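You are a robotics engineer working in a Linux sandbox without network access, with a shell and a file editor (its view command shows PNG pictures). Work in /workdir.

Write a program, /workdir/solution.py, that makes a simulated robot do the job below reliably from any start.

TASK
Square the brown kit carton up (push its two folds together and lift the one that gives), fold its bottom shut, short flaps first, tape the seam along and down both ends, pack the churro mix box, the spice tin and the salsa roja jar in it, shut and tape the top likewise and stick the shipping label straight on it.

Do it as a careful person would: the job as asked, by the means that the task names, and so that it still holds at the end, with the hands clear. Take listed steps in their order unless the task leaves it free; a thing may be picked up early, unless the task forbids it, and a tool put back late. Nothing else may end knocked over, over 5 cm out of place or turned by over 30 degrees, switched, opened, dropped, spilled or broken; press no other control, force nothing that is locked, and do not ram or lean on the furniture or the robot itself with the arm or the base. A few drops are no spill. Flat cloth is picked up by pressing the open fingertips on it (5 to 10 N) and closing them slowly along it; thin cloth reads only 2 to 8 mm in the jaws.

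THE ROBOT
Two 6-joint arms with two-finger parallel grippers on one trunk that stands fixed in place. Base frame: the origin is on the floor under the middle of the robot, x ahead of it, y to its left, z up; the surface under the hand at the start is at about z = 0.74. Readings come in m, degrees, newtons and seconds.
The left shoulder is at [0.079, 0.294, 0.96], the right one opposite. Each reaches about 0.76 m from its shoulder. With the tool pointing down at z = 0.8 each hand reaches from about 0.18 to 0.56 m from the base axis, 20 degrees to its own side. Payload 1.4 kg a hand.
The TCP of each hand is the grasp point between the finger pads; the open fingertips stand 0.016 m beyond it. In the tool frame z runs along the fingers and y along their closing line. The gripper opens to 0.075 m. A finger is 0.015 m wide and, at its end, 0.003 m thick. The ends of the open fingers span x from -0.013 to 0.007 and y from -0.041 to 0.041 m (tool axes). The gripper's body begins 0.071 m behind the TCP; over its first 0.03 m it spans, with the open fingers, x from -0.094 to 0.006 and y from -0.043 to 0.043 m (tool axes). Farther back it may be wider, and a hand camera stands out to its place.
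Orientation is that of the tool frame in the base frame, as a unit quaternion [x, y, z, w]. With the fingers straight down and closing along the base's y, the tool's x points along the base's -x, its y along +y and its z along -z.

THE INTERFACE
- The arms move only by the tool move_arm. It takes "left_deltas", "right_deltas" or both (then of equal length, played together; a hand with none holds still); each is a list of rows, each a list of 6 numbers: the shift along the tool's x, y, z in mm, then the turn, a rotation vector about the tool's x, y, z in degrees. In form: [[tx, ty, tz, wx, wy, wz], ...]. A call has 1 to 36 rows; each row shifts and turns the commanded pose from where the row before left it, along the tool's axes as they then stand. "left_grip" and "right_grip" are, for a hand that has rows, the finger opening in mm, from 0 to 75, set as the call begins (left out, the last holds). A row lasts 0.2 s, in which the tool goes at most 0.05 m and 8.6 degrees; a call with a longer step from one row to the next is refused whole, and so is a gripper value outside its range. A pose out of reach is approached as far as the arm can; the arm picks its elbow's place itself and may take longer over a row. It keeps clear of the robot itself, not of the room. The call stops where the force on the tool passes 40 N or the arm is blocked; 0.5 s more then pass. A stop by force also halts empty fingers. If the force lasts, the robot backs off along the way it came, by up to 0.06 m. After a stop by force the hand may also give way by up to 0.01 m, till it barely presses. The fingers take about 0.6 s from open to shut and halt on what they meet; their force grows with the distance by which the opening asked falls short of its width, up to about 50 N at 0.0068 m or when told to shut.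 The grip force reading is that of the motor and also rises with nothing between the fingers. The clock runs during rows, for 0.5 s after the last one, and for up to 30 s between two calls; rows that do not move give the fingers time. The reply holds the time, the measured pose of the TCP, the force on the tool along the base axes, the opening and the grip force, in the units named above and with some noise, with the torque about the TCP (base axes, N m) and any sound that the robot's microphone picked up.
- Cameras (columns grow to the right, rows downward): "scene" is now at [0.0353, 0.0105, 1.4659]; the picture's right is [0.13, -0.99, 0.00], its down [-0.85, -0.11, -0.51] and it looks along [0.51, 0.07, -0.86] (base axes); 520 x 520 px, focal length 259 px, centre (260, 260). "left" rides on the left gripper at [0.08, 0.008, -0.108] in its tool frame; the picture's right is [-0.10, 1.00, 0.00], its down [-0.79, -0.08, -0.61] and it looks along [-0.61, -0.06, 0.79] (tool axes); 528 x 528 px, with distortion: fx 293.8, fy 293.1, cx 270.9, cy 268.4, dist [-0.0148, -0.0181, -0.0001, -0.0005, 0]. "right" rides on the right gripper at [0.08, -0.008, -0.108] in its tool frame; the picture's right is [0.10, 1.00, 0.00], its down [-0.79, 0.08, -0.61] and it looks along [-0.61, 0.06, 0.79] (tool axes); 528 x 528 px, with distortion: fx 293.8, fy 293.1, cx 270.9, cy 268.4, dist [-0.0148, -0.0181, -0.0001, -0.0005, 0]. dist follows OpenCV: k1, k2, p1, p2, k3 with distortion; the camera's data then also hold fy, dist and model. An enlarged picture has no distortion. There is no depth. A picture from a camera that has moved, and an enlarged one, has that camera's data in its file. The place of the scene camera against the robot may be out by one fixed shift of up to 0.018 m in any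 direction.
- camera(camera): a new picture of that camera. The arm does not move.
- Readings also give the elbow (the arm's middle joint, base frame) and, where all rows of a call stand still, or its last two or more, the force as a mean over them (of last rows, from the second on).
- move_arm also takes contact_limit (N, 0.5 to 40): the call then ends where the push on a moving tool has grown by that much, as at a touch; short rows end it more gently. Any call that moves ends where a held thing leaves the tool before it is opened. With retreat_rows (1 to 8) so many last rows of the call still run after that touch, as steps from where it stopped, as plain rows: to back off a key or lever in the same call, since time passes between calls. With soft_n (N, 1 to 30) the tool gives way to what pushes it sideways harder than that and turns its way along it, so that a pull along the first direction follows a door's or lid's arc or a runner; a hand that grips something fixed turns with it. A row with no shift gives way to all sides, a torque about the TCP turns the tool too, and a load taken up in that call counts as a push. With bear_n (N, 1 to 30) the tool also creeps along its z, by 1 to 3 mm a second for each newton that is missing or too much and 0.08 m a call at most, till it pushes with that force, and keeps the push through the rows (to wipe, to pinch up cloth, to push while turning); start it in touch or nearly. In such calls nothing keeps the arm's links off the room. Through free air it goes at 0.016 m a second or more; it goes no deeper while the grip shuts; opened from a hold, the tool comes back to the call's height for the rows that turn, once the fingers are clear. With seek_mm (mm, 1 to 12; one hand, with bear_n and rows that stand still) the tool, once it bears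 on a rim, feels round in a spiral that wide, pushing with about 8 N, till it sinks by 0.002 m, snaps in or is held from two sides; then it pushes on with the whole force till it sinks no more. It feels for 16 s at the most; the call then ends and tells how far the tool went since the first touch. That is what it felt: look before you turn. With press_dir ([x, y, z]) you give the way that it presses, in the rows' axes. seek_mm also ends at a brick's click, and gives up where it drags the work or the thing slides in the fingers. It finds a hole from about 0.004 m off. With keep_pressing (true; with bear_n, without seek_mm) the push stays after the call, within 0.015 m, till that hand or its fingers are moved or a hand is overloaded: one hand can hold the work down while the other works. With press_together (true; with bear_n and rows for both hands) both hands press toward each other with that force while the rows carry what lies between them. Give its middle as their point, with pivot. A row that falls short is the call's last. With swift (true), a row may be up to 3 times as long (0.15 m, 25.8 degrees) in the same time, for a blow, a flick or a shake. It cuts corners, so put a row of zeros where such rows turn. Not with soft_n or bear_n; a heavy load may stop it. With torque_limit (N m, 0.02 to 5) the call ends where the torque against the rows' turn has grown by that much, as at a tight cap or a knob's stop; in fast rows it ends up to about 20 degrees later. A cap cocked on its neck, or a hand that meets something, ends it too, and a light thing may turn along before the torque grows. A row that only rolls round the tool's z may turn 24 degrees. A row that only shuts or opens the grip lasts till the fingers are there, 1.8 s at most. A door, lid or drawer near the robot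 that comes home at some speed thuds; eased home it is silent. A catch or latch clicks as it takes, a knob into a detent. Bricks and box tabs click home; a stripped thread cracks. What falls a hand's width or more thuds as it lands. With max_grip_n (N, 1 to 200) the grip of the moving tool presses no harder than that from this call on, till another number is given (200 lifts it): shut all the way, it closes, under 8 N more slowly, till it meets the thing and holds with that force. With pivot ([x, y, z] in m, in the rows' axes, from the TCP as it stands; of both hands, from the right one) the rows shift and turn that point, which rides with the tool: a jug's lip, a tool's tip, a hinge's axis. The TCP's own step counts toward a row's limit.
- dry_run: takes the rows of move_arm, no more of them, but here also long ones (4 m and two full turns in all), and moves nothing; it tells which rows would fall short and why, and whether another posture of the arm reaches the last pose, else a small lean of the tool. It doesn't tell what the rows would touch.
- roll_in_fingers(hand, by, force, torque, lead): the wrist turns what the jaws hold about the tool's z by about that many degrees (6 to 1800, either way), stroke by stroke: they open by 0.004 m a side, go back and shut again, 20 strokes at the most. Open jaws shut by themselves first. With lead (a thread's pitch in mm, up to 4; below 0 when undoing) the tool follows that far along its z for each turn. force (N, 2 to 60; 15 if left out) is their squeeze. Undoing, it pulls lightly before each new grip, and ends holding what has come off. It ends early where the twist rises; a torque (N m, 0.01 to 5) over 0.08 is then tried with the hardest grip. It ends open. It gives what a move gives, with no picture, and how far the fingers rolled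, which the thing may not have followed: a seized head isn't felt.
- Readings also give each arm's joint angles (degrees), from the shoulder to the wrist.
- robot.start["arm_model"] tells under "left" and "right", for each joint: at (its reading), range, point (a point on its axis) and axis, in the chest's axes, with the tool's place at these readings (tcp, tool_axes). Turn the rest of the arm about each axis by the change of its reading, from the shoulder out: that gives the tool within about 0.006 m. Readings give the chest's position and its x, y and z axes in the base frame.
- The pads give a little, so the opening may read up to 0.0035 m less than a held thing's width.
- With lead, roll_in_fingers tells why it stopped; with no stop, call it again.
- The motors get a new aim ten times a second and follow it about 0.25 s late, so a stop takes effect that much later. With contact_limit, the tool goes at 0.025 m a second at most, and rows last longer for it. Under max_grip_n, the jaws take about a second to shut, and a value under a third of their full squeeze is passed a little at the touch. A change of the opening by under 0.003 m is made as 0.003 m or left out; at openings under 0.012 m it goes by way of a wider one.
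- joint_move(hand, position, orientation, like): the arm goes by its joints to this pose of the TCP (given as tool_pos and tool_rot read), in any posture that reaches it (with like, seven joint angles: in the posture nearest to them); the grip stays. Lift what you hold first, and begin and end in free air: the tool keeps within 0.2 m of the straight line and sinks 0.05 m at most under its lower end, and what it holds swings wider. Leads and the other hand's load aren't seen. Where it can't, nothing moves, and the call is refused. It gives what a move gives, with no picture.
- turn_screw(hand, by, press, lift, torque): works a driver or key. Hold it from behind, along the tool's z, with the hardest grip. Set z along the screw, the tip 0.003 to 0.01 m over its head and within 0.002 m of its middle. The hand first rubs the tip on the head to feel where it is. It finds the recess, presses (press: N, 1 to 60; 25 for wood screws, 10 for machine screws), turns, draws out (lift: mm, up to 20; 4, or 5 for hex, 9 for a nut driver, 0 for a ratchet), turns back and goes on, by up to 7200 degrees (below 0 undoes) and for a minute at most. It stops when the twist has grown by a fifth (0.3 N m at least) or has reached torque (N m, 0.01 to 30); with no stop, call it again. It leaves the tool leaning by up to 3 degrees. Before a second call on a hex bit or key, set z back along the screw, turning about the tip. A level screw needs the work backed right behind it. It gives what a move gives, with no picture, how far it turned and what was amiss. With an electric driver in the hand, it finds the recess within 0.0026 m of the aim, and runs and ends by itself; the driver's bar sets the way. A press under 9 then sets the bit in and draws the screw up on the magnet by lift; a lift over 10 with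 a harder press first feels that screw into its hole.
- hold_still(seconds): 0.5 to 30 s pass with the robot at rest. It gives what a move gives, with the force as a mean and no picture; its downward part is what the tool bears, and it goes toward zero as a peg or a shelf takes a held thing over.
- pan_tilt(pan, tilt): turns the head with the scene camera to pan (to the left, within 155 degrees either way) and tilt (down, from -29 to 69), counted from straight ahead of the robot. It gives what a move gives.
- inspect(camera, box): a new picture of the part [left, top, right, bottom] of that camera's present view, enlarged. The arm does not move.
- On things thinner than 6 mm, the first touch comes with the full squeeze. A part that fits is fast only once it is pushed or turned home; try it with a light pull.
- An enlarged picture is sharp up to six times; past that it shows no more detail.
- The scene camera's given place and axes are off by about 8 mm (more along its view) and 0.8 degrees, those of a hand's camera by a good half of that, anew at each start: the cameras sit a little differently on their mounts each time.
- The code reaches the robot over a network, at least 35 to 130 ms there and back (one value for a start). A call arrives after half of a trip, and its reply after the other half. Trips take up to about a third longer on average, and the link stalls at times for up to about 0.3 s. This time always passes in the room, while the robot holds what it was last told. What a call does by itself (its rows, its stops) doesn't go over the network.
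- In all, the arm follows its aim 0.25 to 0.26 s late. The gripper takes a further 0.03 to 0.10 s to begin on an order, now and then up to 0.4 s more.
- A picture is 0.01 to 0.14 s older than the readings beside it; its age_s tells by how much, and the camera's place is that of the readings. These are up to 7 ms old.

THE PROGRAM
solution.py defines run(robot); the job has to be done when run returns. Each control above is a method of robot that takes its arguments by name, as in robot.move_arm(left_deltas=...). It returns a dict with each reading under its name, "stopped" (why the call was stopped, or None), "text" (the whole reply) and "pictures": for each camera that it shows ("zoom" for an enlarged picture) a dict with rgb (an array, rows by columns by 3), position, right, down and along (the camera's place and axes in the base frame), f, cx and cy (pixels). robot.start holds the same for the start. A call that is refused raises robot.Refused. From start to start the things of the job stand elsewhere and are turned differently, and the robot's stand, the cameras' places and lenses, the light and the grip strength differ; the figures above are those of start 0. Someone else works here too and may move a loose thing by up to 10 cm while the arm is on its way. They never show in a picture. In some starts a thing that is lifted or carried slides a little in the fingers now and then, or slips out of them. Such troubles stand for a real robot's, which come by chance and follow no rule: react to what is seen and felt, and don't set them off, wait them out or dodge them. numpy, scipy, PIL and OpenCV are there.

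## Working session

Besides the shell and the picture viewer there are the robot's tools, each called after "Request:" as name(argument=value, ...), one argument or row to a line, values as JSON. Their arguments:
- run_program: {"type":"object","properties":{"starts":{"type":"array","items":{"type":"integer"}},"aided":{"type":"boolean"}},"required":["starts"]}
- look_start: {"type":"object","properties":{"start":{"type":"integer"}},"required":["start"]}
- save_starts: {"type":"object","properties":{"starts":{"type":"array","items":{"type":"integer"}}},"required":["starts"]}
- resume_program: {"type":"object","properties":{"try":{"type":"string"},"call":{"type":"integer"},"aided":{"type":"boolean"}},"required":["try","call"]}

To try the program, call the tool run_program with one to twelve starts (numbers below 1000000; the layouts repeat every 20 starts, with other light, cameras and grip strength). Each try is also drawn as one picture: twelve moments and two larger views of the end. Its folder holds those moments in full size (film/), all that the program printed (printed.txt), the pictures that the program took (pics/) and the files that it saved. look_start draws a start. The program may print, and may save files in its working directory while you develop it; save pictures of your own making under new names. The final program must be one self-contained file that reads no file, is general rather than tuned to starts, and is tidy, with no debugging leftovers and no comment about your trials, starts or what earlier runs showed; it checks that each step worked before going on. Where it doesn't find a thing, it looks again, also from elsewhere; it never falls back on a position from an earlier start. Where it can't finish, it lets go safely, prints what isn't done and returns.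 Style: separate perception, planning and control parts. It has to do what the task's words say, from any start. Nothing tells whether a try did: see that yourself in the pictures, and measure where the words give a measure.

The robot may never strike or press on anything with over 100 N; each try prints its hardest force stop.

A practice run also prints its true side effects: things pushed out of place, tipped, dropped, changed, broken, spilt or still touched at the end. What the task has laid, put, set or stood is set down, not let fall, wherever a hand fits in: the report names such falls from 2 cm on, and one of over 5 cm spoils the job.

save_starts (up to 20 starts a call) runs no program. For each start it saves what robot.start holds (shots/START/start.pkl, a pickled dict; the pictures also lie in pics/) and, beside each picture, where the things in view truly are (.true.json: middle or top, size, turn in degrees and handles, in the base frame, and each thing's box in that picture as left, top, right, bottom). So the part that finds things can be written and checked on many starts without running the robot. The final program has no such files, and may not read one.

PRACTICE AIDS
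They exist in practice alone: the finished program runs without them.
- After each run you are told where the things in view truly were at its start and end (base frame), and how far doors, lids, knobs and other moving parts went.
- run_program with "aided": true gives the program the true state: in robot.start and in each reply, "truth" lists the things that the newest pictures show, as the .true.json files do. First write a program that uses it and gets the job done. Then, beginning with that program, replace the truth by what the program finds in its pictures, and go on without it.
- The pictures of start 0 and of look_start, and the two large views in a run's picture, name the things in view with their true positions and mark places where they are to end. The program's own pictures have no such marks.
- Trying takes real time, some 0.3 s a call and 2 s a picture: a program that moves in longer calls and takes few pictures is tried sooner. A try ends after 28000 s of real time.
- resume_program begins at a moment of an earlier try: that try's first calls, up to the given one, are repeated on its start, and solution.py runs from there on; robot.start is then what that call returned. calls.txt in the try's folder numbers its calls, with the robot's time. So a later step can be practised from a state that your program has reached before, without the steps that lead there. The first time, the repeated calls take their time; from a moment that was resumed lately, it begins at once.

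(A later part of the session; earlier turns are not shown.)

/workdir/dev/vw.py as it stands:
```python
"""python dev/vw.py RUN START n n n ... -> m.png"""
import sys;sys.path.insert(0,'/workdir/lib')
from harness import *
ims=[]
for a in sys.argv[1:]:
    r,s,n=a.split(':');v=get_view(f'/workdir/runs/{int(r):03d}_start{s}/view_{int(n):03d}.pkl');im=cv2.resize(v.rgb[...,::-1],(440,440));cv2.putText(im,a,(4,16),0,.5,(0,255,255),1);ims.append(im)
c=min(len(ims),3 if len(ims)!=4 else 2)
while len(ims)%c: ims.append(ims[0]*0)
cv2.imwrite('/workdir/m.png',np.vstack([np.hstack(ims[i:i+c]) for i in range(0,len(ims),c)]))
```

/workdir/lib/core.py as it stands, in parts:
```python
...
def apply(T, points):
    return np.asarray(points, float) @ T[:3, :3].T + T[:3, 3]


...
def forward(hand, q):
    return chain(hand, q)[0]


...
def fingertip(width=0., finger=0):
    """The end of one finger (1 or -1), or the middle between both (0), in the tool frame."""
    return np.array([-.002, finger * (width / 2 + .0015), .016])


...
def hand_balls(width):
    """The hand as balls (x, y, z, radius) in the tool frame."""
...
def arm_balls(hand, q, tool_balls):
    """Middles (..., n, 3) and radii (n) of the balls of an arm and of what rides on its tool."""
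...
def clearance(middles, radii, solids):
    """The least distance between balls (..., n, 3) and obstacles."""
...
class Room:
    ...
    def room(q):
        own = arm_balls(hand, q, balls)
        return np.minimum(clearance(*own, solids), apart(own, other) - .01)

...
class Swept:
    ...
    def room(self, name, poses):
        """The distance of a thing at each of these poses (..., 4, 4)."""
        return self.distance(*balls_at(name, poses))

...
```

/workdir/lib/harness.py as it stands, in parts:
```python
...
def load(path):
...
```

```bash
cd /workdir; grep -E "^\[(5[3-9][0-9]|6[0-3][0-9]) " runs/057_start9/log.txt | cut -c1-150; grep -A1 -E "^(5[4-6][0-9]) " runs/057_start9/trace.txt | cut -c1-150 | grep -v "^--" | head -40; sed -n '/^PINCH_GAP\|^TAPPING/,$p' src/56_packing.py
```

```text
[534 863s]  confirm tape  True [382 -686 22] [-9 -1 0]
[535 863s]  see whole/seal 0.81 on its sh [447 -134 -90] c89 [90 90 90 90] err [-6 -1 -0] c89 [91 93 90 95]
[535 863s] DONE 8 shutting and taping its top
[538 866s]  confirm label True [621 51 -93] [-6 1 0]
[560 881s]  confirm label True [620 51 -92] [-7 1 -0]
[560 881s] FAIL _run_code/whole/stick_label/lay_label the fingers missed the label
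[563 885s]  see whole/recover 0.79 on its sh [447 -133 -90] c90 [90 90 90 90] err [-6 -0 -0] c89 [91 93 90 95]
[564 885s]  confirm label True [621 50 -92] [-6 0 -0]
[583 899s]  confirm label True [621 51 -92] [-6 1 -0]
[583 899s] FAIL _run_code/whole/stick_label/lay_label the fingers missed the label
[586 903s]  see whole/recover 0.78 on its sh [447 -133 -90] c90 [90 90 90 90] err [-6 -0 -0] c89 [91 93 90 95]
[587 903s]  confirm label True [621 50 -92] [-6 0 -0]
[597 911s] FAIL whole/stick_label/lay_label/stroke stopped in row 3 (left hand): the force on the tool passed its limit at 40 N (the readings are from
[603 916s]  see whole/recover 0.80 on its sh [447 -133 -90] c90 [90 90 90 90] err [-6 -0 -0] c89 [91 93 90 95]
[604 916s]  confirm label True [621 50 -92] [-7 0 -0]
[623 931s]  confirm label True [621 51 -92] [-7 1 0]
[623 931s] FAIL _run_code/whole/stick_label/lay_label the fingers missed the label
[626 936s] look [ 0.217 -0.65  -0.728] 0.4048553207420152
[630 944s] look [ 0.18   0.641 -0.746] 0.5299149583950294
[634 950s] end
542 871s stick_label/lay_label/travel L lag[-1 4 -0] F[2 1 -0] w20 | [530 -133 792] -90 90 c89 [91 93 90 95]  
   label [[0.627, 0.05, 0.815], -93.0, 0] tip [544 56 837]
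545 872s stick_label/lay_label/settle L lag[-2 -3 -6] F[1 2 -2] w20 | [530 -133 792] -90 90 c89 [91 93 90 95]  
   label [[0.627, 0.05, 0.815], -93.0, 0] tip [537 56 832]
548 873s stick_label/lay_label/stroke L lag[-1 -8 4] F[-8 -18 12] w20 | [530 -133 792] -90 90 c89 [91 93 90 95]  
   label [[0.627, 0.05, 0.815], -93.0, 0] tip [571 54 819]
551 875s stick_label/lay_label/grip L lag[-1 -13 -5] F[-6 -19 10] w0 | [530 -133 792] -90 90 c89 [91 93 90 95]  
   label [[0.627, 0.05, 0.816], -92.0, 0] tip [566 54 810]
554 877s stick_label/lay_label/stroke L lag[0 1 -8] F[-1 -2 -2] w0 | [530 -133 792] -90 90 c89 [91 93 90 95]  
   label [[0.627, 0.05, 0.815], -92.0, 0] tip [579 52 877]
557 881s stick_label/lay_label/travel L lag[3 0 -2] F[2 2 1] w0 | [530 -133 792] -90 90 c89 [91 93 90 95]  
   label [[0.627, 0.05, 0.815], -92.0, 0] tip [412 -120 957]
561 882s back_off/relax/stroke L lag[1 -0 -0] F[-1 -2 -0] w0 R lag[0 -0 2] F[-2 -1 -2] w75 | [530 -133 792] -90 90 c89 [91 93 90 95]  
562 885s let_go/rest/travel L lag[4 -3 -2] F[-1 2 0] w0 | [530 -133 792] -90 90 c89 [91 93 90 95]  
565 887s lay_label/travel/grip L lag[4 -3 -2] F[-1 1 -0] w20 | [530 -133 792] -90 90 c89 [91 93 90 95]  
   label [[0.627, 0.05, 0.815], -92.0, 0] tip [214 521 1012]
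568 890s stick_label/lay_label/travel L lag[-0 1 0] F[1 0 3] w20 | [530 -133 792] -90 90 c89 [91 93 90 95]  
   label [[0.627, 0.05, 0.815], -92.0, 0] tip [541 54 838]
TAPPING = 7.


def plan_label(label, carton, solids):
    """The left hand's pinch, the label's pose in it and on the carton, the way to lay it and the right hand's taps on it."""
    boards = sheets(carton.faces())
    styles = np.array(list(itertools.product(range(-60, 61, 15), (-1, 1), (0, 10, 20, 30))))
    flat = np.array([placed(rot(Z, yaw) @ frame(Y, side * X), fingertip(), PINCH + .02 * sin(yaw) * X) for yaw, side, _ in styles])
    pinches = flat @ np.array([about(fingertip(), X, -side * pitch) for _, side, pitch in styles])
    strokes = label @ np.stack([pinches @ pose(-.045 * Z), pinches, pose(.07 * Z) @ pinches], 1)
    picks = graded(merit(LEFT, strokes, hand_balls(PINCH_GAP), solids + boards, .005), np.abs(styles) @ [.004, 0, .012])
    best = -9, None
    for side, tilt in itertools.product((-1, 1), (28, 35, 42)):
        spot = carton.lid @ planar(0, side * (FLANK - LABEL_SIZE[0] / 2 - .006), -90, BOARD)
        arc = [spot @ pose([0, ahead, up]) @ about(PINCH, X, -tilt) for ahead, up in ((.025, .11), (.025, .07), (.009, .04), (0, .011))]
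        layings = np.array(arc) @ flat[:, None]
        scores = graded(np.minimum(merit(LEFT, layings, hand_balls(.008), solids + boards, .004), picks + 1), tilt / 100 - picks)
        k = scores.argmax()
        if scores[k] > best[0]:
            best = scores[k], (pinches[k], inv(flat[k]), spot, layings[k])
    if best[1] is None:
        return None, -9
    spot, laying = best[1][2:]
    styles = np.array(list(itertools.product((0, 15, 30, 45), (-1, 1))))
    axes = np.array([carton.lid[:3, :3] @ rot(Y, lean) @ frame(-Z, side * X) for lean, side in styles])
    taps = at_tips(axes[:, None], apply(spot, [(0, y, 0) for y in np.linspace(.046, -.046, 5)]))
    merits = touching(RIGHT, approached(taps, .03 * Z), [boards], solids, .056)
    room = apart(arm_balls(RIGHT, inverse(RIGHT, taps[:, 0])[0], hand_balls(.04)), arm_balls(LEFT, inverse(LEFT, laying[-1])[0], hand_balls(0)))
    taps, score = pick(taps, np.minimum(merits, room / .03 - .3), styles[:, 0] / 150)
    return (*best[1], taps), min(best[0], score)
```

```bash
cd /workdir; python dev/vw.py 57:9:546 57:9:549 57:9:550 57:9:553 57:1:444 57:1:448; grep -A1 -E "lay_label" runs/057_start1/trace.txt | cut -c1-150 | grep -v "^--" | head -16; grep -n "PINCH\b\|PINCH =\|FEEDER\|LABEL_SIZE" src/20_things.py src/56_packing.py | head
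```

```text
435 776s lay_label/rest/travel R lag[1 5 1] F[2 2 2] w75 | [531 -129 792] -87 90 c87 [90 90 90 92]  
437 777s lay_label/travel/grip L lag[-2 0 -0] F[-0 0 -0] w20 | [531 -129 792] -87 90 c87 [90 90 90 92]  
   label [[0.615, 0.09, 0.815], -77.0, 0] tip [218 526 1014]
440 781s stick_label/lay_label/travel L lag[-2 -1 1] F[-1 0 2] w20 | [531 -129 792] -87 90 c87 [90 90 90 92]  
   label [[0.615, 0.09, 0.815], -77.0, 0] tip [522 86 832]
443 782s stick_label/lay_label/settle L lag[-1 0 -1] F[-0 -1 2] w20 | [531 -129 792] -87 90 c87 [90 90 90 92]  
   label [[0.615, 0.09, 0.815], -77.0, 0] tip [523 86 830]
446 784s stick_label/lay_label/stroke L lag[2 -2 2] F[-0 -1 0] w20 | [531 -129 792] -87 90 c87 [90 90 90 92]  
   label [[0.616, 0.09, 0.815], -77.0, 0] tip [563 81 817]
449 785s stick_label/lay_label/grip L lag[0 1 5] F[-1 -1 2] w0 | [531 -129 792] -87 90 c87 [90 90 90 92]  
   label [[0.618, 0.089, 0.823], -78.0, 3] tip [566 83 820]
452 788s stick_label/lay_label/stroke L lag[-1 0 0] F[0 1 -2] w0 | [531 -129 792] -87 90 c87 [90 90 90 92]  
   label [[0.61, 0.09, 0.865], -79.0, 32] tip [565 84 885]
455 793s stick_label/lay_label/travel L lag[-1 -1 3] F[2 6 0] w0 | [531 -129 792] -87 90 c87 [90 90 90 92]  
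   label [[0.416, -0.152, 0.924], -178.0, 49] tip [414 -121 962]
460 797s stick_label/lay_label/stroke L lag[2 -1 6] F[1 1 1] w0 | [531 -129 792] -87 90 c87 [90 90 90 92]  
src/20_things.py:98:LABEL_SIZE = np.array([.076, .114, 0])
src/20_things.py:99:FEEDER_SIZE, FEEDER_MIDDLE = np.array([.12, .118, .075]), np.array([0, .026, -.0375])
src/20_things.py:109:    LABEL: (block(LABEL_SIZE)[4:5], TABLE + .075),
src/56_packing.py:95:PINCH, PINCH_GAP = np.array([0, -.042, 0]), .02  # where the fingertips meet on the label's overhang
src/56_packing.py:103:    flat = np.array([placed(rot(Z, yaw) @ frame(Y, side * X), fingertip(), PINCH + .02 * sin(yaw) * X) for yaw, side, _ in styles])
src/56_packing.py:109:        spot = carton.lid @ planar(0, side * (FLANK - LABEL_SIZE[0] / 2 - .006), -90, BOARD)
src/56_packing.py:110:        arc = [spot @ pose([0, ahead, up]) @ about(PINCH, X, -tilt) for ahead, up in ((.025, .11), (.025, .07), (.009, .04), (0, .011))]
```

```bash
cd /workdir; ls runs/057_start9/view_5[3-6]* | tr '\n' ' '; python dev/vw.py 57:9:546 57:9:547 57:9:549 57:9:550 57:1:447 57:1:448
```

```text
runs/057_start9/view_534.pkl runs/057_start9/view_535.pkl runs/057_start9/view_536.pkl runs/057_start9/view_538.pkl runs/057_start9/view_540.pkl runs/057_start9/view_541.pkl runs/057_start9/view_543.pkl runs/057_start9/view_544.pkl runs/057_start9/view_546.pkl runs/057_start9/view_547.pkl runs/057_start9/view_549.pkl runs/057_start9/view_550.pkl runs/057_start9/view_552.pkl runs/057_start9/view_553.pkl runs/057_start9/view_555.pkl runs/057_start9/view_556.pkl runs/057_start9/view_558.pkl runs/057_start9/view_559.pkl runs/057_start9/view_560.pkl runs/057_start9/view_563.pkl runs/057_start9/view_564.pkl runs/057_start9/view_566.pkl runs/057_start9/view_567.pkl runs/057_start9/view_569.pkl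 
```

View /workdir/m.png

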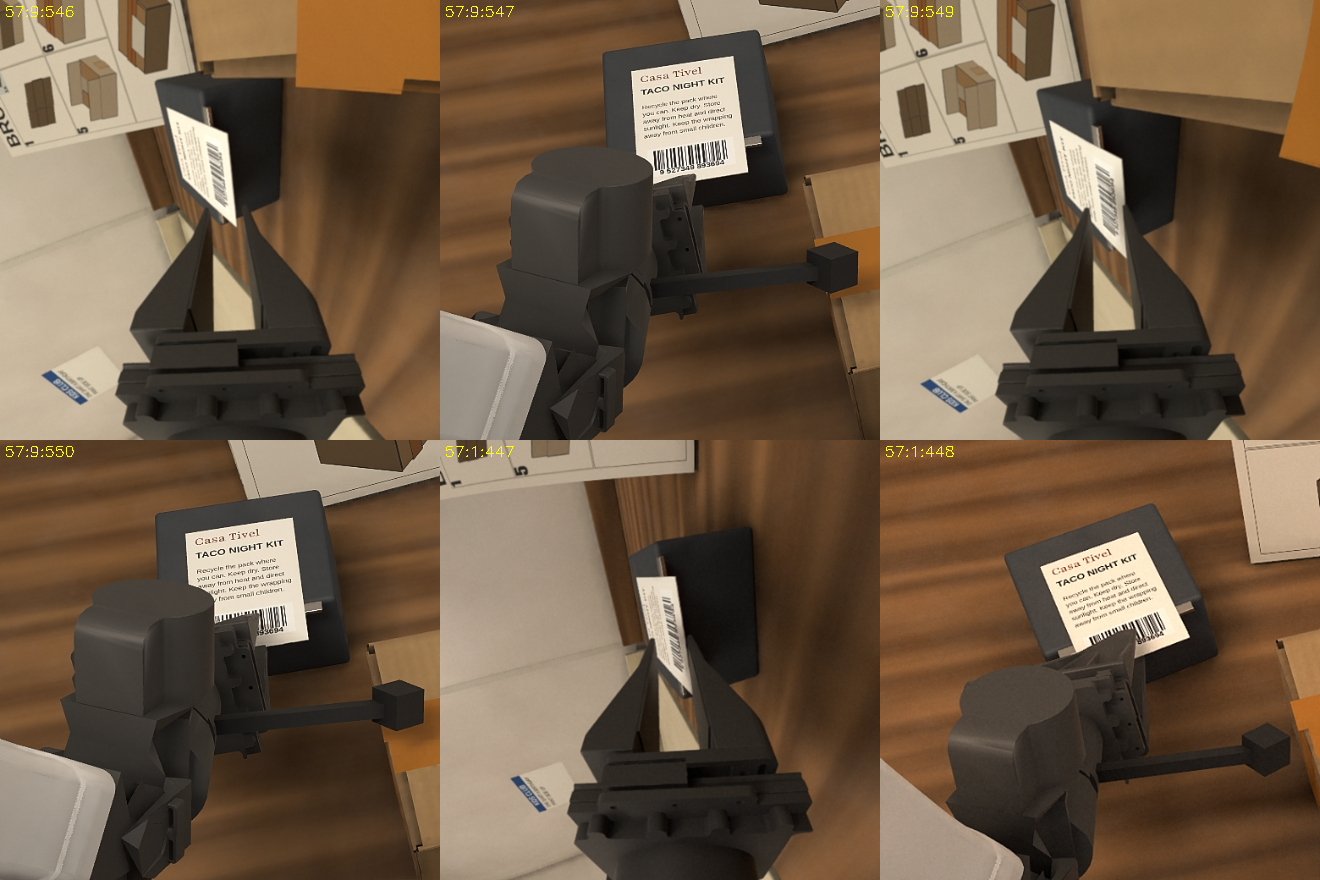

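```bash
cd /workdir; cat > /tmp/q4.py <<'EOF'
import sys; sys.path.insert(0,'lib')
from harness import *
for s,vs in ((9,(546,549,552,575,578)),(1,(447,450)),(17,()),):
  job=pickle.load(open(f'runs/057_start{s}/ck_8.pkl','rb'))[0]
  print(s,job.rig.calibration.offsets[LEFT].round(1))
  for n in vs:
    try: d,t,names,state=pickle.load(open(f'runs/057_start{s}/view_{n}.pkl','rb'))
    except Exception: continue
    q=d['readings'][LEFT]+job.rig.calibration.offsets[LEFT];T=forward(LEFT,q)
    m,r=arm_balls(LEFT,q,hand_balls(.02))
    print(n,q.round(0),'z',T[:3,2].round(2),'x',T[:3,0].round(2),'tip',apply(T,fingertip()).round(3))
    for name,S in job.room.solids.items():
        c=clearance(m[:,None],r[:,None],S);k=c.argmin()
        if c[k]<.03: print('    ',name,round(c[k]*1e3),k,m[k].round(3),r[k])
EOF
python /tmp/q4.py
```

```text
9 [-0.1  0.7  0.3  1.1  0.4 -2. ]
546 [ 31.  36. 124. -35. 115. 105.] z [ 0.86 -0.03 -0.51] x [-0.04 -1.   -0.01] tip [0.537 0.056 0.832]
     carton 29 46 [ 0.421 -0.022  0.898] 0.019
549 [ 29.  42. 116. -34. 113. 104.] z [ 0.86 -0.03 -0.51] x [-0.04 -1.   -0.01] tip [0.571 0.054 0.819]
     carton 14 46 [ 0.454 -0.024  0.884] 0.019
     label 0 3 [0.562 0.057 0.81 ] 0.003
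     feeder 17 0 [0.574 0.05  0.83 ] 0.003
552 [ 29.  42. 116. -33. 113. 104.] z [ 0.84 -0.03 -0.53] x [-0.05 -1.   -0.02] tip [0.566 0.054 0.81 ]
     carton 8 46 [ 0.45  -0.024  0.878] 0.019
     label 2 0 [0.569 0.049 0.822] 0.003
     feeder 16 0 [0.569 0.049 0.822] 0.003
575 [ 29.  43. 116. -34. 113. 103.] z [ 0.85 -0.03 -0.52] x [-0.05 -1.   -0.03] tip [0.566 0.053 0.81 ]
     carton 7 46 [ 0.45  -0.025  0.876] 0.019
     label 2 0 [0.569 0.049 0.822] 0.003
     feeder 16 0 [0.569 0.049 0.822] 0.003
578 [ 29.  33. 112. -23. 113. 104.] z [ 0.86 -0.03 -0.51] x [-0.04 -1.   -0.01] tip [0.578 0.053 0.877]
1 [0.5 0.2 0.2 1.1 0.8 1.3]
447 [ 27.  47. 125. -61. 112.  99.] z [ 0.94 -0.05 -0.34] x [-0.05 -1.    0.01] tip [0.563 0.081 0.817]
     carton 16 46 [0.436 0.006 0.862] 0.019
     label 0 9 [0.546 0.101 0.808] 0.005
     feeder 14 2 [0.565 0.084 0.829] 0.003
450 [ 26.  47. 125. -62. 112.  99.] z [ 0.94 -0.05 -0.33] x [-0.05 -1.    0.02] tip [0.566 0.083 0.82 ]
     carton 18 46 [0.439 0.007 0.864] 0.019
     label -3 7 [0.549 0.091 0.811] 0.005
     feeder 10 3 [0.56  0.086 0.81 ] 0.003
17 [ 0.4  0.   0.  -0.5 -1.  -0.6]
```

```bash
cd /workdir; ls; wc -l src/*.py
```

```text
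build.sh
dd
dev
dry.py
lg
lib
m.png
m2.png
mk.sh
mont.py
pics
runs
shots
solution.py
src
start0
t0.py
tr
tt
   119 src/00_geometry.py
   140 src/10_arm.py
   122 src/20_things.py
   303 src/30_vision.py
   129 src/35_find.py
   114 src/40_calibration.py
   173 src/50_room.py
   128 src/52_handling.py
   452 src/54_carton.py
   125 src/56_packing.py
    85 src/58_places.py
   289 src/60_rig.py
   223 src/70_bench.py
   105 src/75_roller.py
   620 src/80_job.py
    16 src/90_run.py
  3143 total
```

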